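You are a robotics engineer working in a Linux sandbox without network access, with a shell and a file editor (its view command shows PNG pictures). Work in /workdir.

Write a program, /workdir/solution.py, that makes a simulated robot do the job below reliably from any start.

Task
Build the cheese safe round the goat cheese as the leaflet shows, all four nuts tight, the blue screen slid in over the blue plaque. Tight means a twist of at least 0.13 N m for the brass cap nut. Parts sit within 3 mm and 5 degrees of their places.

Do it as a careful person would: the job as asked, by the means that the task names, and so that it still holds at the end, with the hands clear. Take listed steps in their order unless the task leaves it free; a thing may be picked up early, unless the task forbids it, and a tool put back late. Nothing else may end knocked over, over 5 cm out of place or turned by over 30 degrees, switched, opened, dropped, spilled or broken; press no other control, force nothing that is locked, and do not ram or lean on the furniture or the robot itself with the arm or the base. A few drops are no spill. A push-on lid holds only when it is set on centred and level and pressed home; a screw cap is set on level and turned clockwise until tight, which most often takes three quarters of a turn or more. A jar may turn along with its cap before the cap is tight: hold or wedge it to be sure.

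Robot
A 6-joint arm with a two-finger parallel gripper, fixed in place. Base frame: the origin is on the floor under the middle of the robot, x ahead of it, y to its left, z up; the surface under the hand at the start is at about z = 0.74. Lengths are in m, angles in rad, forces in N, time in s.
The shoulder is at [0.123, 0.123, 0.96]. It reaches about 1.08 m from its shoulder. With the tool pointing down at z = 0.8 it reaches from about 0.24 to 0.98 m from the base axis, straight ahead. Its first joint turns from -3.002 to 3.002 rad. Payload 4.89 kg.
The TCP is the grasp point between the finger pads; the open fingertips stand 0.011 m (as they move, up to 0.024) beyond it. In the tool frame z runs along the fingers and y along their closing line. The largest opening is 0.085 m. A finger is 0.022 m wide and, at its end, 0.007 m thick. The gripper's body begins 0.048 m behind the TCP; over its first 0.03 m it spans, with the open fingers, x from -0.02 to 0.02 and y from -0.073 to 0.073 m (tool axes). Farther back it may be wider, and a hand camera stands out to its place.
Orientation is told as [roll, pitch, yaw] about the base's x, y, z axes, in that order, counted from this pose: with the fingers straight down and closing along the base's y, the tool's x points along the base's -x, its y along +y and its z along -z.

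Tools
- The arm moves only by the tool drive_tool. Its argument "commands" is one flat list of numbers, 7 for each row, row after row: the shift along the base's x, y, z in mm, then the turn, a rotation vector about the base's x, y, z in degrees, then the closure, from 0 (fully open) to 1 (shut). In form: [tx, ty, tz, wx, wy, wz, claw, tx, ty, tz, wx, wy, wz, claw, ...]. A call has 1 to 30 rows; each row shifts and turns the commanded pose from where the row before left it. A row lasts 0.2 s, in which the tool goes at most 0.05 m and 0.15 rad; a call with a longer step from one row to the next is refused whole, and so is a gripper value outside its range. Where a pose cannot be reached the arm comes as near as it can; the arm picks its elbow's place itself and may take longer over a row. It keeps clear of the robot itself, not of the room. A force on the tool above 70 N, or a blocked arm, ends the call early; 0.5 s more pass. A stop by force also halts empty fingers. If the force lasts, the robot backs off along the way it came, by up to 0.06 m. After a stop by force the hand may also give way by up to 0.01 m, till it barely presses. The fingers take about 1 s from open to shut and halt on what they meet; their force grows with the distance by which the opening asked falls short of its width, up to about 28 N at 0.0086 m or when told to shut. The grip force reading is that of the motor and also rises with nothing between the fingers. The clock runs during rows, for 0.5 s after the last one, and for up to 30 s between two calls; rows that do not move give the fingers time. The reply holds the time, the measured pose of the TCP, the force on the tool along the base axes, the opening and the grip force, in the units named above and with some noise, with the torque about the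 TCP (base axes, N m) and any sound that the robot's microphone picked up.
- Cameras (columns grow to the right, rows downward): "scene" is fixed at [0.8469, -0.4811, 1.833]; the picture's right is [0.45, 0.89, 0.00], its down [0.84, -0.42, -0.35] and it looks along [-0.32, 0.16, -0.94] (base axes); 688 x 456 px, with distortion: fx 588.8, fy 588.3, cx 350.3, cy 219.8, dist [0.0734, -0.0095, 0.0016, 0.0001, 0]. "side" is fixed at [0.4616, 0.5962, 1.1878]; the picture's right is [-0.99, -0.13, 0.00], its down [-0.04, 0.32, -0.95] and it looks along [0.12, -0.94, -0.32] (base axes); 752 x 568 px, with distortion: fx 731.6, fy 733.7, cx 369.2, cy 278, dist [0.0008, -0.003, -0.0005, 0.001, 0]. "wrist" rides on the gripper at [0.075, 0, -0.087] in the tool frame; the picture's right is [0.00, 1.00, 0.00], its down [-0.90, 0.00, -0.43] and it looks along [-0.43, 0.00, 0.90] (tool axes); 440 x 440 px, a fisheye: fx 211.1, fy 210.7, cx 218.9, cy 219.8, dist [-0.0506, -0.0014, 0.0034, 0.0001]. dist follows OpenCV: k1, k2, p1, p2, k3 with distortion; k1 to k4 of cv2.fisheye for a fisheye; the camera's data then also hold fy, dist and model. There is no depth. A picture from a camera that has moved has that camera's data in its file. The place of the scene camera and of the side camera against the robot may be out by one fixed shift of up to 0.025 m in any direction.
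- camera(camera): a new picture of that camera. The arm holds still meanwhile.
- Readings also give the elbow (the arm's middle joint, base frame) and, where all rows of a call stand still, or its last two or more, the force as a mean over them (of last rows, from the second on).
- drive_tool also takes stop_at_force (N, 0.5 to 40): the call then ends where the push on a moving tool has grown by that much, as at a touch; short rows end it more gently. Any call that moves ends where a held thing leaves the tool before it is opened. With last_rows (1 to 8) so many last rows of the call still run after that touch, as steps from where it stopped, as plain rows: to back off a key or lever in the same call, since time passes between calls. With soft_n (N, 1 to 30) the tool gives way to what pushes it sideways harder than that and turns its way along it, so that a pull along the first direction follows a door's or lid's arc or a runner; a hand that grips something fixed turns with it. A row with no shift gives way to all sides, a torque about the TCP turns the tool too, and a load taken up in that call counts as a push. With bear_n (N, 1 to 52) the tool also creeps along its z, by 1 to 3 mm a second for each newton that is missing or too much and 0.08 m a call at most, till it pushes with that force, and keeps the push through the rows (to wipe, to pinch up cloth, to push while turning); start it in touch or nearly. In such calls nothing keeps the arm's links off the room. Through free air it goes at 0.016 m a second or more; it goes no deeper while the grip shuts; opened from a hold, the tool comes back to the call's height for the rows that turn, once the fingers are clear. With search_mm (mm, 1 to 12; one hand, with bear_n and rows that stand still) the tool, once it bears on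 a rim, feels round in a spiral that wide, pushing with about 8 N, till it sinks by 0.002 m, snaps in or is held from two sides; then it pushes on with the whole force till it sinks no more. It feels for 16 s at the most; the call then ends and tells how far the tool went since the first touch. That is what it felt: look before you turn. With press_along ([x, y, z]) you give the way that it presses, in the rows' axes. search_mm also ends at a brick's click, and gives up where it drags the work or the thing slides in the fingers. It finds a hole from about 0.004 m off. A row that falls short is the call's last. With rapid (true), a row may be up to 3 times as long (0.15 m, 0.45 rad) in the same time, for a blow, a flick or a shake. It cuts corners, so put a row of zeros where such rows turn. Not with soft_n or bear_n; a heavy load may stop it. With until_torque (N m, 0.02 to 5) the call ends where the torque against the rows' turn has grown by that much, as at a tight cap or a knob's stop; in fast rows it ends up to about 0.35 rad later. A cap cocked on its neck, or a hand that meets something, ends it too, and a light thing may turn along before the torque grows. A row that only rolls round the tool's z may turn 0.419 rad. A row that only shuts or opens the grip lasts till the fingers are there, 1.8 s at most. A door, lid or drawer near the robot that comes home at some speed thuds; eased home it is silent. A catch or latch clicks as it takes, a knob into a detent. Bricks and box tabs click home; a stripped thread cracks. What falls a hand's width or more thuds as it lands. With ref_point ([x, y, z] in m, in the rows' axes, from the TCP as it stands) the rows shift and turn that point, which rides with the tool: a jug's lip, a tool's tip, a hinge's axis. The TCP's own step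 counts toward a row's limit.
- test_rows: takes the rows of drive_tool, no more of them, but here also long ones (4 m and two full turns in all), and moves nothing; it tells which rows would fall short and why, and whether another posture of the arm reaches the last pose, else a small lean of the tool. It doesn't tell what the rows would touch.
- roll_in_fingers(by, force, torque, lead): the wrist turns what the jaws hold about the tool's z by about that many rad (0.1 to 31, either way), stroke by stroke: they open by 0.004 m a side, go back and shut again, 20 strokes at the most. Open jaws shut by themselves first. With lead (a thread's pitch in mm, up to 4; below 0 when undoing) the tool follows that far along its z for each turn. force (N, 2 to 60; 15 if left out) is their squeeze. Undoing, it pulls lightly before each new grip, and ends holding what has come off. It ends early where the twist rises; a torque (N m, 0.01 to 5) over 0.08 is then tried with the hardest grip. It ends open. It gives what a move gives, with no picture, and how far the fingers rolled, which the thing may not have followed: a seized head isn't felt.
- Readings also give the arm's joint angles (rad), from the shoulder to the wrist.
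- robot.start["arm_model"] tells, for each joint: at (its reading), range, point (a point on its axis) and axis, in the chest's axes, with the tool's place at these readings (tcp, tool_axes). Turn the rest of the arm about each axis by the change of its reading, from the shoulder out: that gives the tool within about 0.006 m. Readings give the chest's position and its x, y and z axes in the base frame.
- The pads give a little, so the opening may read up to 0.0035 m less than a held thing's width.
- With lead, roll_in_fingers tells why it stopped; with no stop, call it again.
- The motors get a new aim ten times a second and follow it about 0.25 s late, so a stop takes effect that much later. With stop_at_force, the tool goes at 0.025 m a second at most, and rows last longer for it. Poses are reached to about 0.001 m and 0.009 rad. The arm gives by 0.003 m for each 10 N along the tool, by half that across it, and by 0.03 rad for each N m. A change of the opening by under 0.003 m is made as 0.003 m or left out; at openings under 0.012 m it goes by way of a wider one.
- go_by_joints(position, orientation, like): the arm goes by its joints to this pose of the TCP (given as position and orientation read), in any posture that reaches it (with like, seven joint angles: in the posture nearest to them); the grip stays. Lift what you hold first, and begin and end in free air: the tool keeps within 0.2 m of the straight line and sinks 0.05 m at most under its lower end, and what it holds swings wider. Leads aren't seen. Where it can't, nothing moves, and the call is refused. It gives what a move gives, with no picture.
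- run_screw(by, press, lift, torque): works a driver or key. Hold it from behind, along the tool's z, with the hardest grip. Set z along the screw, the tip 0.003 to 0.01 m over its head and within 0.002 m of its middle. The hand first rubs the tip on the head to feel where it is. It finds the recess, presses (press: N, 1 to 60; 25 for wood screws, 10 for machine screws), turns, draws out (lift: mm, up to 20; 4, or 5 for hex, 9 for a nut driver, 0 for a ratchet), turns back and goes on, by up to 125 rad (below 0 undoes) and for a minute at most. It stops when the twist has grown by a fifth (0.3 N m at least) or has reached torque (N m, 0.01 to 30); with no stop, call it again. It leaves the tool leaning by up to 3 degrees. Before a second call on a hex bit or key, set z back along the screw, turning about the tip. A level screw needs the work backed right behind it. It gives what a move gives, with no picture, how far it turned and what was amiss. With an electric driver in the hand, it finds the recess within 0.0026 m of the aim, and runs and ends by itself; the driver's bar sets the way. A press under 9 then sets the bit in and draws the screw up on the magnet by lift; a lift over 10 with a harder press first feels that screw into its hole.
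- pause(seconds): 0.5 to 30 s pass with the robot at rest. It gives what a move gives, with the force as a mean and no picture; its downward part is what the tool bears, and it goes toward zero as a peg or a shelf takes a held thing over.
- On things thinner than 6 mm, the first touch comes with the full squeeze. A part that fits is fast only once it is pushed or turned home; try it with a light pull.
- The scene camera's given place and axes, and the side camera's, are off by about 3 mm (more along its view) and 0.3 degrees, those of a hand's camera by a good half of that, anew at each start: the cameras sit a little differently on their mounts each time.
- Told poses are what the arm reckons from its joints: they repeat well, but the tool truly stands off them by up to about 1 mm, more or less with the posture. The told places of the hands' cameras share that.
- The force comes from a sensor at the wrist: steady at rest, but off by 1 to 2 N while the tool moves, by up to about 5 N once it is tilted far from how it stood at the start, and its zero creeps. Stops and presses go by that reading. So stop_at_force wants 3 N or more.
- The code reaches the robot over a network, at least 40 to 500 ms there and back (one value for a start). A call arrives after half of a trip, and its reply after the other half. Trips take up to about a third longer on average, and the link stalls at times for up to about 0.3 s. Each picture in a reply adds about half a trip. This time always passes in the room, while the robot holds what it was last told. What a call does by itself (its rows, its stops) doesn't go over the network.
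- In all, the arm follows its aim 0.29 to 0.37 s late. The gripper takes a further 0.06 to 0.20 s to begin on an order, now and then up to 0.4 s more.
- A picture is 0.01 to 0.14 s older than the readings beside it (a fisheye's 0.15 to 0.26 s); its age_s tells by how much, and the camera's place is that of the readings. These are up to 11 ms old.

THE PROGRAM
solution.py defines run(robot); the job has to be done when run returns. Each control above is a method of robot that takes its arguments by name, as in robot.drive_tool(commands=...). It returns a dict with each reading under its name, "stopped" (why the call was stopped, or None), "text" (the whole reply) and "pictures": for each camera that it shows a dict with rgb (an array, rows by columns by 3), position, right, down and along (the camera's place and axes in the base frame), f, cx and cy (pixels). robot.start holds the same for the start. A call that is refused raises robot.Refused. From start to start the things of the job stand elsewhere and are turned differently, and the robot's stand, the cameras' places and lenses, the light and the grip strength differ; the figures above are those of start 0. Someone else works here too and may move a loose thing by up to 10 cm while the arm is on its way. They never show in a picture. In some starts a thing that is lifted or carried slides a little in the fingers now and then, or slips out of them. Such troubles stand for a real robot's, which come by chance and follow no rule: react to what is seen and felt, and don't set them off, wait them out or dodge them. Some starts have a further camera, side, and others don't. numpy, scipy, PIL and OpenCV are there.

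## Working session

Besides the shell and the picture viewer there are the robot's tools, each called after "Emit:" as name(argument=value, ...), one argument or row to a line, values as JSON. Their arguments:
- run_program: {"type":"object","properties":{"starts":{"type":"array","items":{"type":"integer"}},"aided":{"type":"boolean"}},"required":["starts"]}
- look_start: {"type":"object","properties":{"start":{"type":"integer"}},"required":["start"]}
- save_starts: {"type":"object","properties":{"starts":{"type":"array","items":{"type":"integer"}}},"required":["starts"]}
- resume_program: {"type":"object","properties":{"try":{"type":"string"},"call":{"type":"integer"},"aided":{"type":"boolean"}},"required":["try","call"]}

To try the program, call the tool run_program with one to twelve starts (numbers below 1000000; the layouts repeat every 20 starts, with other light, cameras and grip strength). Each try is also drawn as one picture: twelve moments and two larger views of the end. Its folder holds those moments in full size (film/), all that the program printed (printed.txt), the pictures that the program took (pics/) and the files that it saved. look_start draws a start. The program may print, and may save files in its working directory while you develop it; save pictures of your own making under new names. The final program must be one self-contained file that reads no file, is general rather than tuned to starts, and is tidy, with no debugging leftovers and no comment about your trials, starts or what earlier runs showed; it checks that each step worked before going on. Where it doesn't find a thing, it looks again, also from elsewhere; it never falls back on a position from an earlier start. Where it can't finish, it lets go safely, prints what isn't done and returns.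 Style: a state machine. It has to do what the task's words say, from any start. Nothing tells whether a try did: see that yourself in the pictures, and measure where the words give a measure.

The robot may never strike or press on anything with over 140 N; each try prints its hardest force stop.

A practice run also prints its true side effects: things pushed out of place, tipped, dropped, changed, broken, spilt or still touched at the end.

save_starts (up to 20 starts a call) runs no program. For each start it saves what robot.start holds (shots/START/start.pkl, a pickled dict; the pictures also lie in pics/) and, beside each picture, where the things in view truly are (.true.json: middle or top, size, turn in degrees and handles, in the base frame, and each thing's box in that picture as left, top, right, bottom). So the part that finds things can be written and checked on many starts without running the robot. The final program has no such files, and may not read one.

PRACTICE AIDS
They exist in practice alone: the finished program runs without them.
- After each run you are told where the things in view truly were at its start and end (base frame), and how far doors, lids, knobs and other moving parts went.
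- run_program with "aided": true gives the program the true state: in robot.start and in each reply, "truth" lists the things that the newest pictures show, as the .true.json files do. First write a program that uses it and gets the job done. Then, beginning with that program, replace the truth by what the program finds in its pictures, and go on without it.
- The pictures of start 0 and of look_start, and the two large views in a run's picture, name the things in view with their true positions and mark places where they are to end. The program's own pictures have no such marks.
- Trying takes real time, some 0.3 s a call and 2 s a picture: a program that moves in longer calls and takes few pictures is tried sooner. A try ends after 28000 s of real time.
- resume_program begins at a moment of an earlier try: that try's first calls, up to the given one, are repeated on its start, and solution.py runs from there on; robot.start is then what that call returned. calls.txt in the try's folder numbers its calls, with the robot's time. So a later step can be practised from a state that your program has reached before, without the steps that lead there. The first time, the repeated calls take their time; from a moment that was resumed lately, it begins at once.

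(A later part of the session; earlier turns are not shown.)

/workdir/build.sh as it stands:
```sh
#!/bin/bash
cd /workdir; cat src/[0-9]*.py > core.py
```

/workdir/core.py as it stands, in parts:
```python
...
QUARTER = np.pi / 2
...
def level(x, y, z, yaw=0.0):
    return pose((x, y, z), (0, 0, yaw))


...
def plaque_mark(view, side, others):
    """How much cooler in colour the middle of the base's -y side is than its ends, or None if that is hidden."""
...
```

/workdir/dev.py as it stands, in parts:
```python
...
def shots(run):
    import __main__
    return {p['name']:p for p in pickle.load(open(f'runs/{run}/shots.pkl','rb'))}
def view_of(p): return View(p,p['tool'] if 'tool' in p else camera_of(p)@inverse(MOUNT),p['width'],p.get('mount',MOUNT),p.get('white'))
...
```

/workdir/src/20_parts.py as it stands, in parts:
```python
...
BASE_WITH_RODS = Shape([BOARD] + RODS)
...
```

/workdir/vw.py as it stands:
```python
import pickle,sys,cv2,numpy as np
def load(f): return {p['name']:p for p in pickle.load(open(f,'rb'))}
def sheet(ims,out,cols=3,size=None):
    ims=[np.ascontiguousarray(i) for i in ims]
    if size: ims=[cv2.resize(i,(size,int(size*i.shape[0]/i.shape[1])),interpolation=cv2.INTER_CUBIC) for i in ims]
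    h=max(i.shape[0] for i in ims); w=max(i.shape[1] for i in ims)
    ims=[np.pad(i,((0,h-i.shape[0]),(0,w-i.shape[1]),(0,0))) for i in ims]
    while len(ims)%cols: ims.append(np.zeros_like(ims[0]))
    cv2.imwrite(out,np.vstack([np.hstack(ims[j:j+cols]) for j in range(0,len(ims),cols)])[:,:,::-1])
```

```bash
cd /workdir && cat src/50_arm.py src/60_kinds.py
```

```text
# ---------------------------------------------------------------- the arm

AXIS = np.array([0.06, 0.0])
SHOULDER_HEIGHT, ARM_LENGTH, WRIST_OFFSET, WRIST_LINK, TOOL_LENGTH = 0.96, 0.817, 0.1335, 0.1, 0.242
TWIST_LIMIT = 2.9


def swing_at(place):
    """The first joint's angle with the wrist over this place."""
    offset = place[:2] - AXIS
    return bearing(offset) - np.arcsin(WRIST_OFFSET / max(np.linalg.norm(offset), 0.2))


def wrist_of(tool):
    return tool[:3, 3] - TOOL_LENGTH * tool[:3, 2]


def twist_of(tool):
    """The last joint's angle."""
    side = heading(swing_at(wrist_of(tool)) + QUARTER)
    return np.arctan2(side @ tool[:3, 0], side @ tool[:3, 1])


def lean_of(tool):
    """The turn, in its own axes, by which a tool leans from pointing down."""
    return turn_of(inverse(tool_down(tool[:3, 3], yaw_of(tool))) @ tool)


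def stretch_of(tool):
    """The share of its length to which the arm is stretched."""
    wrist = wrist_of(tool)
    side = heading(swing_at(wrist) + QUARTER)
    joint = wrist - WRIST_OFFSET * side - WRIST_LINK * unit(np.cross(tool[:3, 2], side))
    return np.linalg.norm(joint - (*AXIS, SHOULDER_HEIGHT)) / ARM_LENGTH


def attainable(tool):
    return abs(twist_of(tool)) < TWIST_LIMIT and 0.27 < stretch_of(tool) < 0.985


def within_reach(tool):
    """The pose, leaning outward as far as the arm needs to get there."""
    axis = heading(bearing(tool[:2, 3] - AXIS) - QUARTER)
    leaning = tool.copy()
    for angle in np.arange(0, 45, 0.5) * DEG:
        leaning[:3, :3] = pose(turn=axis * angle)[:3, :3] @ tool[:3, :3]
        if stretch_of(leaning) < 0.985:
            break
    return leaning


def between(start, goal, share):
    """A pose on the straight way between two poses."""
    change = inverse(start) @ goal
    return start @ pose(share * change[:3, 3], share * turn_of(change))


def swung(start, goal, share):
    """A pose on an arc round the arm's axis that keeps the last joint within its range."""
    def terms(tool):
        offset = tool[:2, 3] - AXIS
        twist = twist_of(tool)
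        slip = wrap(swing_at(tool[:3, 3]) - yaw_of(tool) - twist)
        return np.array([np.linalg.norm(offset), bearing(offset), tool[2, 3], twist + slip, *lean_of(tool)])

    radius, angle, z, twist, *lean = terms(start) * (1 - share) + terms(goal) * share
    place = np.array([*AXIS, z]) + radius * heading(angle)
    return tool_down(place, swing_at(place) - twist) @ pose(turn=lean)


def way(path, start, goal, step, eased=True):
    """Poses along a path, at most a step apart, that start and end gently."""
    coarse = [path(start, goal, share) for share in np.linspace(0, 1, 9)]
    changes = [inverse(a) @ b for a, b in zip(coarse, coarse[1:])]
    length = 8 * max(max(np.linalg.norm(change[:3, 3]) / step, np.linalg.norm(turn_of(change)) / 0.135) for change in changes)
    count = int(length) + 1
    speeds = np.array([0.3, 0.7] + [1.0] * (count - 1) + [0.7, 0.3] if eased and count > 1 else [1.0] * count)
    return [path(start, goal, share) for share in np.cumsum(speeds) / speeds.sum()]


class Arm:
    """Moves the tool through poses and keeps the newest readings."""

    def __init__(self, robot):
        self.robot, self.reading = robot, robot.start
        self.aim, self.closure = self.told, 0.0

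    @property
    def told(self):
        turn = Rotation.from_euler('xyz', self.reading['orientation']).as_rotvec()
        return pose(self.reading['position'], turn) @ DOWN

    @property
    def opening(self):
        return self.reading['gripper_width']

    def drive(self, poses, **options):
        """Goes through these poses, one a row. Tells whether nothing stopped the arm."""
        for first in range(0, len(poses), 30):
            stations = [self.aim] + poses[first:first + 30]
            rows = [[*((b - a)[:3, 3] / MM), *(turn_of(b @ inverse(a)) / DEG), self.closure] for a, b in zip(stations, stations[1:])]
            self.reading = self.robot.drive_tool(commands=np.round(rows, 4).ravel().tolist(), **options)
            self.aim = stations[-1]
            if self.reading['stopped']:
                self.aim = self.stopping_place(stations) if "row's line" in self.reading['stopped'] else self.told
                return False
        return True

    def stopping_place(self, stations):
        """The commanded pose after a touch, which lies on the rows' line as far along as the tool got."""
        start, end = stations[0], stations[-1]
        line = (end - start)[:3, 3]
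        return between(start, end, (self.told - start)[:3, 3] @ line / max(line @ line, 1e-12))

    def move(self, goal, step=0.04):
        return self.drive(way(between, self.aim, goal, step))

    def creep(self, goal, force, step=2 * MM):
        """Goes slowly and stops at a touch. Tells whether the goal was reached without one."""
        return self.drive(way(between, self.aim, goal, step, eased=False), stop_at_force=force)

    def route(self, goal, height):
        """Poses that rise to a height, swing over the goal and sink to it."""
        above_start, above_goal = (shifted(where, UP * max(height - where[2, 3], 0)) for where in (self.aim, goal))
        poses = []
        for path, start, end in ((between, self.aim, above_start), (swung, above_start, above_goal), (between, above_goal, goal)):
            if not np.allclose(start, end, atol=1e-4):
                poses += way(lambda *ends: within_reach(path(*ends)), start, end, 0.044)
        return poses or [goal]

    def set_opening(self, opening):
        self.closure = float(np.interp(opening / MM, (0, 8.4, 17.1, 25.2, 42.3, 64.4, 85), (1, 0.9, 0.8, 0.7, 0.5, 0.25, 0)))

    def grip(self, opening):
        self.set_opening(opening)
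        self.drive([self.aim] * 3)


class HandCamera:
    """Takes pictures and places them in the frame of the arm's own readings."""

    def __init__(self, arm):
        self.arm, self.mount, self.white, self.errors = arm, MOUNT, None, []

    def shoot(self):
        picture = self.arm.robot.camera(camera='wrist')['pictures']['wrist']
        tool, told = camera_of(picture) @ inverse(MOUNT), self.arm.told
        self.errors.append([*(tool - told)[:3, 3], *turn_of(tool @ inverse(told))])
        return picture, self.arm.opening

    def develop(self, picture, opening):
        error = np.mean(self.errors, axis=0)
        given = camera_of(picture) @ inverse(MOUNT)
        tool = pose(turn=-error[3:]) @ given
        tool[:3, 3] = given[:3, 3] - error[:3]
        view = View(picture, tool, opening, self.mount, self.white)
        self.white = view.white
        return view

    def look(self):
        return self.develop(*self.shoot())


# ---------------------------------------------------------------- the kinds of parts

LEANS = (0, -12, 12, -24, 24)
ROUND = tuple(turns(15))


class Part:
    """A kind of part: how it is found, held and put in. Lengths are in mm."""

    symmetry = (0.0,)  # turns that leave it looking the same
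    squeeze = 0        # the opening asked while it is held
    offsets = (0,)     # places along its x at which it may be gripped
    sides = (0.0,)     # turns of the hand about it

    def holds(self):
        """Pairs of a cost and the tool's pose in the part's frame, cheapest first."""
        pad = fingertip(self.width * MM) - self.bite / 2 * MM
        options = [(abs(lean) / 6 + abs(x) / 15,
                    tool_down((x * MM, 0, (self.tips + self.bite / 2 + abs(lean) / 8) * MM), side)
                    @ pose(turn=(0, lean * DEG, 0)) @ pose((0, 0, -pad)))
                   for lean, x, side in itertools.product(LEANS, self.offsets, self.sides)]
        return sorted(options, key=lambda option: option[0])

    def refine(self, view, where, others):
        """Its exact pose from a close view, or None if it is not there."""
        spreads = ON_TABLE[:5] + (1e-6 if self.symmetry is ROUND else 0.1,)
        where, share = fit([view], self.shape, where, spreads, others, (4, 3, 2))
        return where if share > 0.55 else None


class Post(Part):
    name, shape = 'post', POST
    seen_held = Shape(POST_BODY, 'any', POST.marks)
    width, wide, tips, bite = 30, 48, 91, 33
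    sides = tuple(turns(90))
    entry = 140
    seats = [level(i * PITCH * MM, j * PITCH * MM, 14 * MM, k * QUARTER) for k, (i, j) in enumerate(CORNERS)]

    def find(self, views, centre, half, floor):
        return find_posts(views, centre, half, floor)

    def refine(self, view, where, others):
        where, share, clarity = fit_post(view, where)
        return where if share > 0.6 else None


class Cheese(Part):
    name, shape = 'cheese', CHEESE
    seen_held = Shape(CHEESE.solids, 'blue')
    width, wide, tips, bite = 53, 80, 6, 22
    symmetry, squeeze = ROUND, 49.5
    entry = 0
    seats = [level(0, 0, 18 * MM)]

    def find(self, views, centre, half, floor):
        return [where for where in [find_cheese(views, centre, half, floor)] if where is not None]

    def refine(self, view, where, others):
        return find_cheese([view], where[:3, 3], 0.02, where[2, 3])


class FlyScreen(Part):
    name, shape = 'fly screen', FLY_SCREEN
    seen_held = Shape([PANE], 'any', rectangle(0, 0, 68.5, 3, 119, 'any'))
    width, wide, tips, bite = 6, 19, 95, 24
    symmetry, offsets = (0.0, np.pi), (-12, -44)
    entry = 120
    seats = [level(0, 0, 0, k * QUARTER) @ level(0, -PITCH * MM, 18 * MM) for k in (1, 2, 3)]

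    def find(self, views, centre, half, floor):
        return []

    def refine(self, view, where, others):
        where, share = fit([view], self.shape, where, (3 * MM, 3 * MM, 1e-6, 1e-6, 1e-6, 0.03), others, (3, 2))
        return where if share > 0.7 else None


class Roof(Part):
    name, shape = 'roof', ROOF
    seen_held = Shape(ROOF.solids[:1], 'any', ROOF_SLOT + [edge for i, j in CORNERS for edge in circle(i * PITCH, j * PITCH, 3.5, 8, 'dark')])
    width, wide, tips, bite = 18, 45, 12, 22
    sides = (0.0, np.pi)
    entry = 16
    seats = [level(0, 0, 138 * MM)]

    def find(self, views, centre, half, floor):
        return [where for where in [find_roof(views, centre, half, floor)] if where is not None]


class Nut(Part):
    name, shape = 'nut', NUT
    seen_held = NUT
    width, wide, tips, bite = 18, 36, 3.5, 14
    symmetry = ROUND
    entry = 8
    seats = [level(i * PITCH * MM, j * PITCH * MM, 146 * MM) for i, j in CORNERS]

    def find(self, views, centre, half, floor):
        return find_nuts(views, centre, half, floor)


class BlueScreen(FlyScreen):
    name, shape = 'blue screen', BLUE_SCREEN
    seen_held = Shape([PANE, TAB], 'blue', BLUE_SCREEN.marks)
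    tips, bite = 133, 25
    offsets = (-8,)
    entry = 128
    seats = [level(0, -PITCH * MM, 18 * MM)]


POSTS, CHEESES, FLY_SCREENS, ROOFS, NUTS, BLUE_SCREENS = ORDER = Post(), Cheese(), FlyScreen(), Roof(), Nut(), BlueScreen()
```

```bash
cd /workdir && cat src/70_job.py; cat devshim.py devjob.py mk.sh lg.sh s1.py dev.py
```

```text
# ---------------------------------------------------------------- the job

State = enum.Enum('State', 'FIND_BASE CALIBRATE SURVEY FIND_PLAQUE CHOOSE LOCATE GRASP CARRY ALIGN INSERT FASTEN RELEASE SET_DOWN LOST GIVE_UP END')

HEADROOM = 0.2
NUDGES = [(0, 0, 0), (0, 0, 0), (0, 1, 0), (0, -1, 0), (1, 0, 0), (-1, 0, 0), (0, 0, 1), (0, 0, -1), (1, 1, 0), (-1, -1, 0), (1, -1, 0), (-1, 1, 0)]


class Job:
    """The state machine. Each state is a method that returns the next state."""

    def __init__(self, robot):
        self.arm = Arm(robot)
        self.camera = HandCamera(self.arm)
        self.floor = TABLE
        self.base = self.rack = self.leaflet = None
        self.loose = {part: [] for part in ORDER}
        self.fitted = {part: {} for part in ORDER}
        self.part = self.where = self.held = self.gripped = self.seat = self.slot = None
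        self.attempts = 0

    def run(self):
        state = State.FIND_BASE
        while state is not State.END:
            state = self.step(state)

    def step(self, state):
        return getattr(self, state.name.lower())()

    # ------------------------------------------------ what is known

    def safe(self):
        """The base and the parts put on it, as (shape, pose) pairs."""
        return [(BASE_WITH_RODS, self.base)] + [(part.shape, self.base @ seat) for part in ORDER for seat in self.fitted[part].values()]

    def things(self):
        """Everything on the table but the part that is being fetched."""
        furniture = [(shape, where) for shape, where in ((RACK, self.rack), (LEAFLET, self.leaflet)) if where is not None]
        return self.safe() + furniture + [(part.shape, where) for part in ORDER for where in self.loose[part]]

    def open_seats(self, part):
        return [slot for slot in range(len(part.seats)) if slot not in self.fitted[part]]

    # ------------------------------------------------ moving and looking

    def look(self):
        return self.camera.look()

    def travel(self, goal):
        """Goes to a pose over the top of everything that stands on the table."""
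        below = 0.025 if self.held is None else carry(self.held, self.part.shape.points)[:, 2].max()
        return self.arm.drive(self.arm.route(goal, self.floor + HEADROOM + below))

    def look_down(self, place, height, yaw=None):
        """A picture from over a place, with the tool at this height over the table."""
        yaw = bearing(place) if yaw is None else yaw
        self.travel(tool_down((place[0], place[1], self.floor + height), yaw))
        return self.look()

    def effort(self, tool, opening, things):
        """How awkward it is to bring the hand straight down to a pose; infinite if that cannot be done."""
        hand = gripper_shape(opening * MM)
        if not attainable(tool) or carry(tool, np.vstack([hand.points, WRIST.points]))[:, 2].min() < self.floor + 1.5 * MM:
            return np.inf
        room = min(gap((shape, shifted(tool, UP * rise)), things, 0.015) for shape in (hand, WRIST) for rise in (0, 0.03, 0.07))
        return np.inf if room < 2.5 * MM else (0.015 - room) / (3 * MM) + abs(twist_of(tool)) / 3

    def plan(self):
        """The cheapest way to take the part and put it in: its pose as it is taken, the hold, the slot and the seat."""
        part, things = self.part, self.things()
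        others = [(shape, where) for shape, where in things if shape is not BASE_WITH_RODS or part is not POSTS]
        best = (np.inf,)
        for cost, hold in part.holds():
            if cost >= best[0]:
                break
            turned_poses = [self.where @ level(0, 0, 0, turn) for turn in part.symmetry]
            pick, where = min(((self.effort(where @ hold, part.wide, things), where) for where in turned_poses), key=lambda pair: pair[0])
            if cost + pick >= best[0]:
                continue
            for slot, turn in itertools.product(self.open_seats(part), part.symmetry):
                seat = part.seats[slot] @ level(0, 0, 0, turn)
                total = cost + pick + self.effort(self.base @ seat @ hold, part.width + 10, others)
                if total < best[0]:
                    best = (total, where, hold, slot, seat)
        return best[1:]

    def refit_base(self, view, others=()):
        hiding = self.safe()[1:] + list(others)
        base, share = fit([view], BASE, self.base, (3 * MM, 3 * MM, 0.5 * MM, 1e-6, 1e-6, 0.03), hiding, (4, 3, 2))
        if share > 0.6:
            self.base = base
        return share > 0.6

    # ------------------------------------------------ states

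    def find_base(self):
        place = self.arm.aim[:3, 3]
        stations = [place] + [0.6 * heading(angle) for angle in (-0.6, 0.1, -1.2, 0.7)]
        for station in stations:
            self.travel(tool_down((*station[:2], self.floor + 0.38), bearing(station)))
            self.base = find_base([self.look()], station, 0.6, self.floor)
            if self.base is not None:
                return State.CALIBRATE
        return State.GIVE_UP

    def calibrate(self):
        centre = self.base[:3, 3]
        self.travel(tool_down(centre + UP * 0.32, bearing(centre)))
        shots = [self.camera.shoot()]
        self.base = find_base([self.camera.develop(*shots[0])], centre, 0.15, self.floor)
        if self.base is None:
            return State.FIND_BASE
        centre = self.base[:3, 3]
        for twist in (135, 45, -45, -135):
            self.arm.drive(self.arm.route(tool_down(centre + UP * 0.19, swing_at(centre) - twist * DEG), 0))
            shots.append(self.camera.shoot())
        mount, base, share = calibrate([self.camera.develop(*shot) for shot in shots], self.base)
        if share < 0.8:
            return State.FIND_BASE
        self.camera.mount, self.base, self.floor = mount, base, base[2, 3]
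        return State.SURVEY

    def survey(self):
        centre = self.base[:3, 3]
        radius = np.clip(np.linalg.norm(centre[:2]) + 0.1, 0.55, 0.72)
        views = [self.look_down(radius * heading(bearing(centre) + turn), 0.38) for turn in (0.55, 0, -0.55)]
        self.leaflet = find_leaflet(views, centre + 0.3 * heading(bearing(centre)), 0.35, self.floor)
        self.rack = find_rack(views, centre, 0.6, self.floor, [True] * 4)
        for part in ORDER:
            self.loose[part] = part.find(views, centre, 0.65, self.floor)
        self.loose[FLY_SCREENS] = [rack_slot(self.rack, slot) for slot in range(3)]
        self.loose[BLUE_SCREENS] = [rack_slot(self.rack, 3)]
        return State.FIND_PLAQUE

    def find_plaque(self):
        sides = [self.base @ level(0, 0, 0, k * QUARTER) for k in range(4)]
        unseen = []
        for side in sorted(sides, key=lambda side: side[:2, 1] @ self.base[:2, 3], reverse=True):
            place = carry(side, (0, -0.15, 0))
            twist = np.clip(wrap(swing_at(place) - yaw_of(side) - QUARTER), -2.6, 2.6)
            mark = plaque_mark(self.look_down(place, 0.225, swing_at(place) - twist), side, self.things())
            if mark is not None and mark > 0.3:
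                self.base = side
                return State.CHOOSE
            if mark is None or mark > 0.12:
                unseen.append(side)
        if len(unseen) == 1:
            self.base = unseen[0]
            return State.CHOOSE
        return State.GIVE_UP

    def choose(self):
        self.part = next((part for part in ORDER if self.open_seats(part)), None)
        if self.part is None:
            return State.END
        if not self.loose[self.part]:
            return State.GIVE_UP
        self.where = self.loose[self.part].pop(0)
        return State.LOCATE

    def locate(self):
        part, place = self.part, self.where[:3, 3]
        view = self.look_down(place + 0.03 * heading(bearing(place)), 0.225)
        if isinstance(part, FlyScreen):
            found = [self.where]
        else:
            found = part.find([view], place, 0.13, self.floor)
        if not found:
            return State.CHOOSE
        self.where = part.refine(view, min(found, key=lambda where: apart(where, self.where)), [])
        return State.CHOOSE if self.where is None else State.GRASP

    def grasp(self):
        part, arm = self.part, self.arm
        plan = self.plan()
        if not plan:
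            return State.GIVE_UP
        where, hold, self.slot, self.seat = plan
        arm.set_opening(part.wide * MM)
        self.travel(shifted(where @ hold, UP * (part.bite + 20) * MM))
        view = self.look()
        exact = part.refine(view, where, [])
        if exact is None:
            return State.LOCATE
        if part.symmetry is ROUND:
            exact = level(*exact[:3, 3], yaw_of(where))
        self.where = exact
        arm.creep(exact @ hold, 6, 5 * MM)
        arm.grip(part.squeeze * MM)
        if abs(arm.opening / MM - part.width) > 2.5:
            arm.grip(part.wide * MM)
            return State.LOCATE
        change = inverse(self.look().tool) @ exact @ hold
        self.held = self.gripped = pose((change[0, 3], 0, change[2, 3]), (0, turn_of(change)[1], 0)) @ inverse(hold)
        return State.CARRY

    def holding(self):
        return abs(self.arm.opening / MM - self.part.width) < 2.5

    def check_hold(self, view):
        """Updates the part's pose in the hand. Tells whether it has slid so far that it should be gripped anew."""
        self.held, has_slid = fit_held(view, self.part.seen_held, self.gripped)
        if not has_slid:
            return False
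        change = self.held @ inverse(self.gripped)
        self.gripped = self.held
        return np.linalg.norm(change[:3, 3]) > 3 * MM or np.linalg.norm(turn_of(change)) > 1.5 * DEG

    def carry(self):
        arm = self.arm
        arm.move(within_reach(shifted(arm.aim, UP * 0.035)), 0.012)
        if not self.holding():
            return State.LOST
        if self.check_hold(self.look()) and self.part is not CHEESES:
            return State.SET_DOWN
        self.travel(self.tool_at(self.part.entry + 35))
        return State.ALIGN if self.holding() else State.LOST

    def tool_at(self, height, nudge=(0, 0, 0)):
        """The tool's pose that has the held part this many mm over its seat."""
        return self.base @ self.seat @ level(nudge[0] * MM, nudge[1] * MM, height * MM, nudge[2] * 0.5 * DEG) @ inverse(self.held)

    def measure(self):
        """Looks at the held part and at the safe. Returns the part's pose from its seat, and whether it has slid far."""
        view = self.look()
        has_slid = self.check_hold(view)
        self.refit_base(view, [(self.part.shape, view.tool @ self.held)])
        return inverse(self.base @ self.seat) @ view.tool @ self.held, has_slid

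    def align(self):
        if self.measure()[1]:
            return State.SET_DOWN
        self.arm.move(self.tool_at(self.part.entry + 4), 0.01)
        if not self.holding():
            return State.LOST
        if self.measure()[1]:
            return State.SET_DOWN
        return State.INSERT

    def insert(self):
        arm, part = self.arm, self.part
        for nudge in NUDGES:
            height = (inverse(self.base @ self.seat) @ arm.aim @ self.held)[2, 3] / MM
            arm.move(self.tool_at(height, nudge))
            for mark, step in ((part.entry - 17, 0.8), (8, 4), (-5, 0.8)):
                if -5 <= mark < height and not arm.creep(self.tool_at(mark, nudge), 4, step * MM):
                    break
            if not self.holding():
                return State.LOST
            off, _ = self.measure()
            if off[2, 3] < (2 if part is not NUTS else 7) * MM:
                return State.FASTEN if part is NUTS else State.RELEASE
            arm.move(shifted(arm.aim, UP * 3 * MM))
        return State.GIVE_UP

    def fasten(self):
        return State.END

    def set_down(self):
        arm, part = self.arm, self.part
        rest = self.where @ inverse(self.held)
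        if apart(arm.aim, rest) > 0.02:
            self.travel(shifted(rest, UP * 0.05))
        else:
            arm.move(shifted(rest, UP * max((arm.aim - rest)[2, 3], 0)), 0.005)
        arm.creep(shifted(rest, UP * -4 * MM), 4, 1.5 * MM)
        arm.grip(part.wide * MM)
        self.held = None
        return State.LOCATE

    def lost(self):
        self.held = None
        self.look()
        self.arm.set_opening(WIDEST)
        self.look_down(self.arm.aim[:3, 3], 0.25)
        self.look_down(self.arm.aim[:3, 3], 0.38)
        return State.GIVE_UP

    def release(self):
        arm, part = self.arm, self.part
        arm.grip((part.width + 12) * MM)
        self.held = None
        self.fitted[part][self.slot] = self.seat
        arm.move(shifted(arm.aim, UP * 0.04), 0.015)
        self.refit_base(self.look_down(self.base[:3, 3] + 0.03 * heading(yaw_of(arm.aim)), 0.25, yaw_of(arm.aim)))
        return State.CHOOSE

    def give_up(self):
        print('Not done')
        return State.END


def run(robot):
    Job(robot).run()


# ================================================================ DEV
import pickle, time
np.set_printoptions(suppress=True, linewidth=200, precision=2)
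class Rec:
    def __init__(s, robot):
        s.r=robot; s.start=robot.start; s.Refused=robot.Refused; s.shots=[]; s.n=0; s.last=robot.start; s.truth=list(robot.start.get('truth',[])); s.tag=''
        s.f=open('log.txt','w')
    def log(s,*a): print(*a,file=s.f,flush=True)
    def __getattr__(s,name):
        def call(**kw):
            s.n+=1
            r=getattr(s.r,name)(**kw)
            if name=='camera':
                p=dict(r['pictures'][kw['camera']]); p['name']='%d'%s.n; p['tag']=s.tag; p['read']={k:v for k,v in r.items() if k!='pictures'}; p['width']=s.last['gripper_width']; p['last']={k:v for k,v in s.last.items() if k!='pictures'}
                s.shots.append(p)
                if 'truth' in r: s.truth=r['truth']
            elif name!='test_rows':
                s.last=r
                c=kw.get('commands'); o={k:v for k,v in kw.items() if k!='commands'}
                extra=' | '.join(l for l in r['text'].split('\n') if not l.startswith(('time','position','orientation','force:','ft_torque','gripper_','joint','elbow','chest','truth','mean force')))
                extra=extra.replace("the force on the tool changed by as much as was asked; the commanded pose now lies on the row's line, as far along as the tool got",'touch')
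                s.log('  #%d'%s.n,name[:5],len(c)//7 if c else '',*o.values(),'z %.1f'%(r['position'][2]*1000),'F',r.get('mean force',r['force']),'w %.1f'%(r['gripper_width']*1000),r['gripper_force'],extra[:500])
            return r
        return call
    def save(s): pickle.dump(s.shots,open('shots.pkl','wb'))
def tp(x): return level(x['centre'][0],x['centre'][1],x['foot_top_z'][0],x['yaw']*DEG)
TRUE={'post':'grooved post','cheese':'dry goat cheese','fly screen':'fly screen','roof':'slotted roof board','nut':'brass cap nut','blue screen':'blue sliding screen'}
def six(m): return '(%.1f %.1f %.1f | %.1f %.1f %.1f)'%(*(m[:3,3]*1000),*(turn_of(m)*1000))
class DevJob(Job):
    def step(s,state):
        R=s.arm.robot; R.tag=state.name+':'+(s.part.name if s.part else '')
        R.log('==',R.tag,'call',R.n,'t %.0f'%s.arm.reading['time'])
        s.dump(state)
        return super().step(state)
    def dump(s,state):
        d={k:v for k,v in s.__dict__.items() if k not in('arm','camera','part','loose','fitted')}
        d['cam']={k:v for k,v in s.camera.__dict__.items() if k!='arm'}
        d['_']=(state.name,ORDER.index(s.part) if s.part else None,[s.loose[p] for p in ORDER],[s.fitted[p] for p in ORDER],s.arm.aim,s.arm.closure)
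        s.arm.robot.states.setdefault(s.arm.robot.n,pickle.dumps(d))
    def restore(s,b):
        d=pickle.loads(b); state,part,loose,fitted,s.arm.aim,s.arm.closure=d.pop('_'); s.camera.__dict__.update(d.pop('cam')); s.__dict__.update(d)
        s.part=None if part is None else ORDER[part]; s.loose=dict(zip(ORDER,loose)); s.fitted=dict(zip(ORDER,fitted)); return State[state]
    def look(s):
        v=super().look(); R=s.arm.robot; s.v=None
        R.shots[-1].update(tool=v.tool,mount=s.camera.mount,white=s.camera.white,gripped=s.gripped,base=s.base,held=s.held,where=s.where,seat=s.seat,aim=s.arm.aim,part=s.part and s.part.name,floor=s.floor,fitted=[dict(s.fitted[p]) for p in ORDER])
        s.tool=v.tool
        return v
    def true_part(s,near):
        c=[x for x in s.arm.robot.truth if x['name']==TRUE[s.part.name]]
        return min(c,key=lambda x:np.linalg.norm(np.subtract(x['centre'],near))) if c else None
    def check_hold(s,v):
        R=s.arm.robot; g=s.gripped; r=super().check_hold(v)
        c=carry(v.tool@s.held,s.part.shape.middle); x=s.true_part(c); s.te=None if x is None else (v.tool[:3,:3].T@(x['centre']-c)*1000,x['tilt'])
        if s.gripped is not g or (x is not None and np.abs(s.te[0]).max()>2.5): R.log('   SLID' if s.gripped is not g else '   MISS','#%d'%R.n,six(s.held@inverse(g)),r,'true-est',s.te)
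        return r
    def measure(s):
        R=s.arm.robot; b0=s.base
        off,sl=super().measure()
        R.log('   measure #%d off'%R.n,six(off),'base',(inverse(b0)@s.base)[:3,3]*1000,'te',s.te and s.te[0])
        return off,sl
def run(robot):
    R=Rec(robot); R.states={}
    job=DevJob(R); state=State.FIND_BASE
    if RESUME:
        R.n=RESUME[1]; state=job.restore(pickle.load(open('/workdir/runs/%s/states.pkl'%RESUME[0],'rb'))[R.n])
    try:
        while state is not State.END: state=job.step(state)
    finally:
        R.save(); pickle.dump(R.states,open('states.pkl','wb'))
#!/bin/bash
cd /workdir; ./build.sh; (cat core.py devshim.py; echo "RESUME=${1:-None}"; cat devjob.py $2) > solution.py; python3 -m py_compile solution.py
#!/bin/bash
# brief log
grep -v 'F \[.*\] w [0-9.]* [0-9.]* *$' runs/$1/log.txt | grep -v '== \(CHOOSE\|FIND\|CALIB\|SURVEY\|GRASP\|CARRY\|INSERT\)' | cut -c1-${2:-170}
from dev import *
import sys
S=pickle.load(open(sys.argv[1]+'/shots.pkl','rb'))
if len(sys.argv)==2: print(' '.join(p['name']+':'+p['tag'].replace(' ','_')[-14:] for p in S)); sys.exit()
S={p['name']:p for p in S}
ims=[]
for a in sys.argv[3:]:
    n,*c=a.split(':'); im=S[n]['rgb']
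    if c: x0,y0,x1,y1=map(int,c[0].split(',')); im=im[y0:y1,x0:x1]
    ims.append(im)
cols=int(sys.argv[2]); sheet(ims,'v/a.png',cols,1320//cols)
import pickle,cv2,numpy as np,time
from core import *
from vw import load,sheet
def overlay(view,items,scale=3,crop=None,others=()):
    im=np.clip(view.rgb*190,0,255).astype(np.uint8)
    im=cv2.resize(im,None,fx=scale,fy=scale,interpolation=cv2.INTER_CUBIC)
    allp=[]
    for shape,where in items:
        e=Edges(view,shape,where,others)
        if not len(e.points): continue
        px,n=e.lay(inverse(view.camera)@where); allp.append(px)
        for p in px: cv2.circle(im,tuple(np.round((p+0.5)*scale-0.5).astype(int).tolist()),1,(0,255,0),-1)
    if crop and allp:
        p=np.vstack(allp); lo=np.maximum((p.min(0)-crop)*scale,0).astype(int); hi=((p.max(0)+crop)*scale).astype(int)
        im=im[lo[1]:hi[1],lo[0]:hi[0]]
    return im
def things(S):
    seen=[]
    for p in S.values():
        for x in p['read'].get('truth',[]):
            if not any(x['name']==y['name'] and np.linalg.norm(np.subtract(x['centre'],y['centre']))<0.003 for y in seen): seen.append(x)
    return seen
def tp(x,z=None): return level(x['centre'][0],x['centre'][1],x['foot_top_z'][0] if z is None else z,x['yaw']*DEG)
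def shots(run):
    import __main__
    return {p['name']:p for p in pickle.load(open(f'runs/{run}/shots.pkl','rb'))}
def view_of(p): return View(p,p['tool'] if 'tool' in p else camera_of(p)@inverse(MOUNT),p['width'],p.get('mount',MOUNT),p.get('white'))
def six(m): return '(%.1f %.1f %.1f | %.1f %.1f %.1f)'%(*(m[:3,3]*1000),*(turn_of(m)*1000))
np.set_printoptions(suppress=True,linewidth=200,precision=2)
```

```bash
cd /workdir && sed -i 's/side, self.things())$/side, self.things()[1:])/' src/70_job.py && grep -n "plaque_mark" src/70_job.py && ./build.sh && cat > t_pl.py <<'E'
from dev import *
for k in range(4):
    S=shots(f'008_start{k}')
    for p in S.values():
        if 'PLAQUE' in p['tag']:
            v=view_of(p); b=p['base']
            print(k,p['name'],[(None if m is None else round(m,2)) for m in [plaque_mark(v,b@level(0,0,0,j*QUARTER),[]) for j in range(4)]],[(None if m is None else round(m,2)) for m in [plaque_mark(v,b@level(0,0,0,j*QUARTER),[(BASE_WITH_RODS,b)]) for j in range(4)]])
E
python3 t_pl.py
```

```text
143:            mark = plaque_mark(self.look_down(place, 0.225, swing_at(place) - twist), side, self.things()[1:])
0 20 [np.float32(-0.0), np.float32(-0.01), np.float32(0.75), np.float32(-0.03)] [None, None, None, None]
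0 22 [np.float32(-0.05), np.float32(0.08), np.float32(0.01), np.float32(-0.01)] [None, None, None, None]
0 24 [np.float32(-0.03), np.float32(0.0), np.float32(-0.03), np.float32(0.04)] [None, None, None, None]
0 26 [np.float32(-0.0), np.float32(0.14), np.float32(0.01), np.float32(-0.05)] [None, None, None, None]
1 20 [np.float32(0.03), np.float32(-0.04), np.float32(-0.03), np.float32(-0.01)] [None, None, None, None]
1 22 [np.float32(0.02), np.float32(-0.02), np.float32(-0.03), np.float32(0.07)] [None, None, None, None]
1 24 [np.float32(0.0), np.float32(0.03), np.float32(-0.04), np.float32(-0.02)] [None, None, None, None]
1 27 [np.float32(0.43), None, np.float32(0.0), np.float32(-0.01)] [None, None, None, None]
2 20 [np.float32(0.02), np.float32(-0.05), np.float32(-0.02), np.float32(-0.0)] [None, None, None, None]
2 22 [np.float32(-0.04), np.float32(-0.01), np.float32(0.02), np.float32(0.66)] [None, None, None, None]
2 24 [np.float32(-0.06), np.float32(0.01), np.float32(0.04), np.float32(0.03)] [None, None, None, None]
2 26 [np.float32(-0.04), np.float32(0.01), np.float32(0.05), np.float32(-0.06)] [None, None, None, None]
3 20 [np.float32(-0.01), np.float32(-0.01), np.float32(-0.02), np.float32(0.54)] [None, None, None, None]
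3 22 [np.float32(-0.02), np.float32(-0.04), np.float32(0.05), np.float32(-0.0)] [None, None, None, None]
3 24 [np.float32(0.03), np.float32(-0.09), np.float32(0.01), np.float32(-0.0)] [None, None, None, None]
3 26 [np.float32(-0.04), np.float32(0.06), np.float32(0.2), np.float32(-0.0)] [None, None, None, None]
```

View /workdir/start0/pics/000_scene.png

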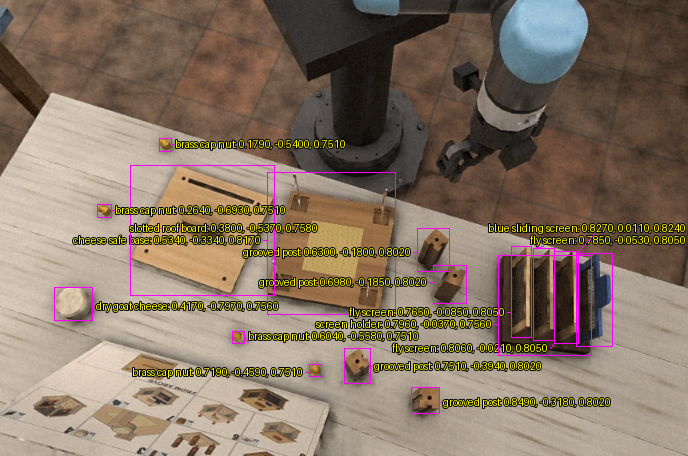

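```bash
cd /workdir && ./mk.sh && echo ok
```

```text
ok
```

Emit:
run_program(
  starts=[1,2],
  aided=true,
)

```text
start 1: the program ran to its end; ended at 418 s after 233 calls; force stops 0; side effects: none; picture: runs/009_start1/film.png
truly, at the start (base frame, m): cheese safe base middle [0.349, -0.443, 0.817], turned 46.0 degrees; grooved post middle [0.51, -0.504, 0.802], turned 166.0 degrees; grooved post middle [0.552, -0.371, 0.802], turned -170.0 degrees; grooved post middle [0.464, -0.355, 0.802], turned -139.0 degrees; grooved post middle [0.528, -0.427, 0.802], turned -55.0 degrees; fly screen middle [0.664, -0.262, 0.805], turned -38.0 degrees; fly screen middle [0.687, -0.232, 0.805], turned -38.0 degrees; fly screen middle [0.711, -0.202, 0.805], turned -38.0 degrees; blue sliding screen middle [0.734, -0.172, 0.824], turned -38.0 degrees; slotted roof board middle [0.212, -0.676, 0.758], turned -140.0 degrees; dry goat cheese middle [0.101, -0.803, 0.756], turned 118.0 degrees; brass cap nut middle [0.452, -0.566, 0.751], turned -47.0 degrees; brass cap nut middle [0.481, -0.593, 0.751], turned -178.0 degrees; brass cap nut middle [0.378, -0.858, 0.751], turned -69.0 degrees; brass cap nut middle [0.048, -0.635, 0.751], turned 114.0 degrees; screen holder middle [0.699, -0.217, 0.756], turned -128.0 degrees
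truly, at the end (base frame, m): cheese safe base middle [0.349, -0.443, 0.817], turned 46.0 degrees; grooved post middle [0.236, -0.445, 0.816], turned -44.0 degrees; grooved post middle [0.462, -0.442, 0.816], turned 136.0 degrees; grooved post middle [0.348, -0.33, 0.816], turned -135.0 degrees; grooved post middle [0.35, -0.556, 0.816], turned 46.0 degrees; fly screen middle [0.664, -0.262, 0.805], turned -38.0 degrees; fly screen middle [0.687, -0.232, 0.805], turned -38.0 degrees; fly screen middle [0.711, -0.202, 0.805], turned -38.0 degrees; blue sliding screen middle [0.734, -0.172, 0.824], turned -38.0 degrees; slotted roof board middle [0.212, -0.676, 0.758], turned -140.0 degrees; dry goat cheese middle [0.105, -0.802, 0.756], turned 118.0 degrees; brass cap nut middle [0.452, -0.566, 0.751], turned -47.0 degrees; brass cap nut middle [0.481, -0.593, 0.751], turned -178.0 degrees; brass cap nut middle [0.378, -0.858, 0.751], turned -69.0 degrees; brass cap nut middle [0.048, -0.635, 0.751], turned 114.0 degrees
Not done

start 2: the program ran to its end; ended at 186 s after 119 calls; force stops 0; side effects: cs post1 is still touched; picture: runs/009_start2/film.png
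truly, at the start (base frame, m): cheese safe base middle [0.448, -0.315, 0.817], turned -38.0 degrees; grooved post middle [0.647, -0.507, 0.802], turned 162.0 degrees; grooved post middle [0.619, -0.213, 0.802], turned 159.0 degrees; grooved post middle [0.671, -0.444, 0.802], turned 56.0 degrees; grooved post middle [0.516, -0.159, 0.802], turned 50.0 degrees; fly screen middle [0.696, -0.154, 0.805], turned -31.0 degrees; fly screen middle [0.716, -0.121, 0.805], turned -31.0 degrees; fly screen middle [0.735, -0.088, 0.805], turned -31.0 degrees; blue sliding screen middle [0.755, -0.056, 0.824], turned -31.0 degrees; slotted roof board middle [0.258, -0.547, 0.758], turned -120.0 degrees; dry goat cheese middle [0.134, -0.705, 0.756], turned 38.0 degrees; brass cap nut middle [0.397, -0.733, 0.751], turned -51.0 degrees; brass cap nut middle [0.5, -0.529, 0.751], turned -57.0 degrees; brass cap nut middle [0.083, -0.634, 0.751], turned -117.0 degrees; brass cap nut middle [0.512, -0.64, 0.751], turned 55.0 degrees
truly, at the end (base frame, m): cheese safe base middle [0.444, -0.312, 0.817], turned -36.0 degrees; grooved post middle [0.647, -0.507, 0.802], turned 162.0 degrees; grooved post middle [0.555, -0.295, 0.823], turned 143.0 degrees; grooved post middle [0.671, -0.444, 0.802], turned 56.0 degrees; grooved post middle [0.461, -0.423, 0.816], turned 54.0 degrees; fly screen middle [0.696, -0.154, 0.805], turned -31.0 degrees; fly screen middle [0.716, -0.121, 0.805], turned -31.0 degrees; fly screen middle [0.735, -0.088, 0.805], turned -31.0 degrees; blue sliding screen middle [0.755, -0.056, 0.824], turned -31.0 degrees; slotted roof board middle [0.258, -0.547, 0.758], turned -120.0 degrees; dry goat cheese middle [0.134, -0.705, 0.756], turned 38.0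 degrees; brass cap nut middle [0.397, -0.733, 0.751], turned -51.0 degrees; brass cap nut middle [0.5, -0.529, 0.751], turned -57.0 degrees; brass cap nut middle [0.083, -0.634, 0.751], turned -117.0 degrees; brass cap nut middle [0.512, -0.64, 0.751], turned 55.0 degrees; screen holder middle [0.726, -0.105, 0.756], turned -121.0 degrees
Not done
```

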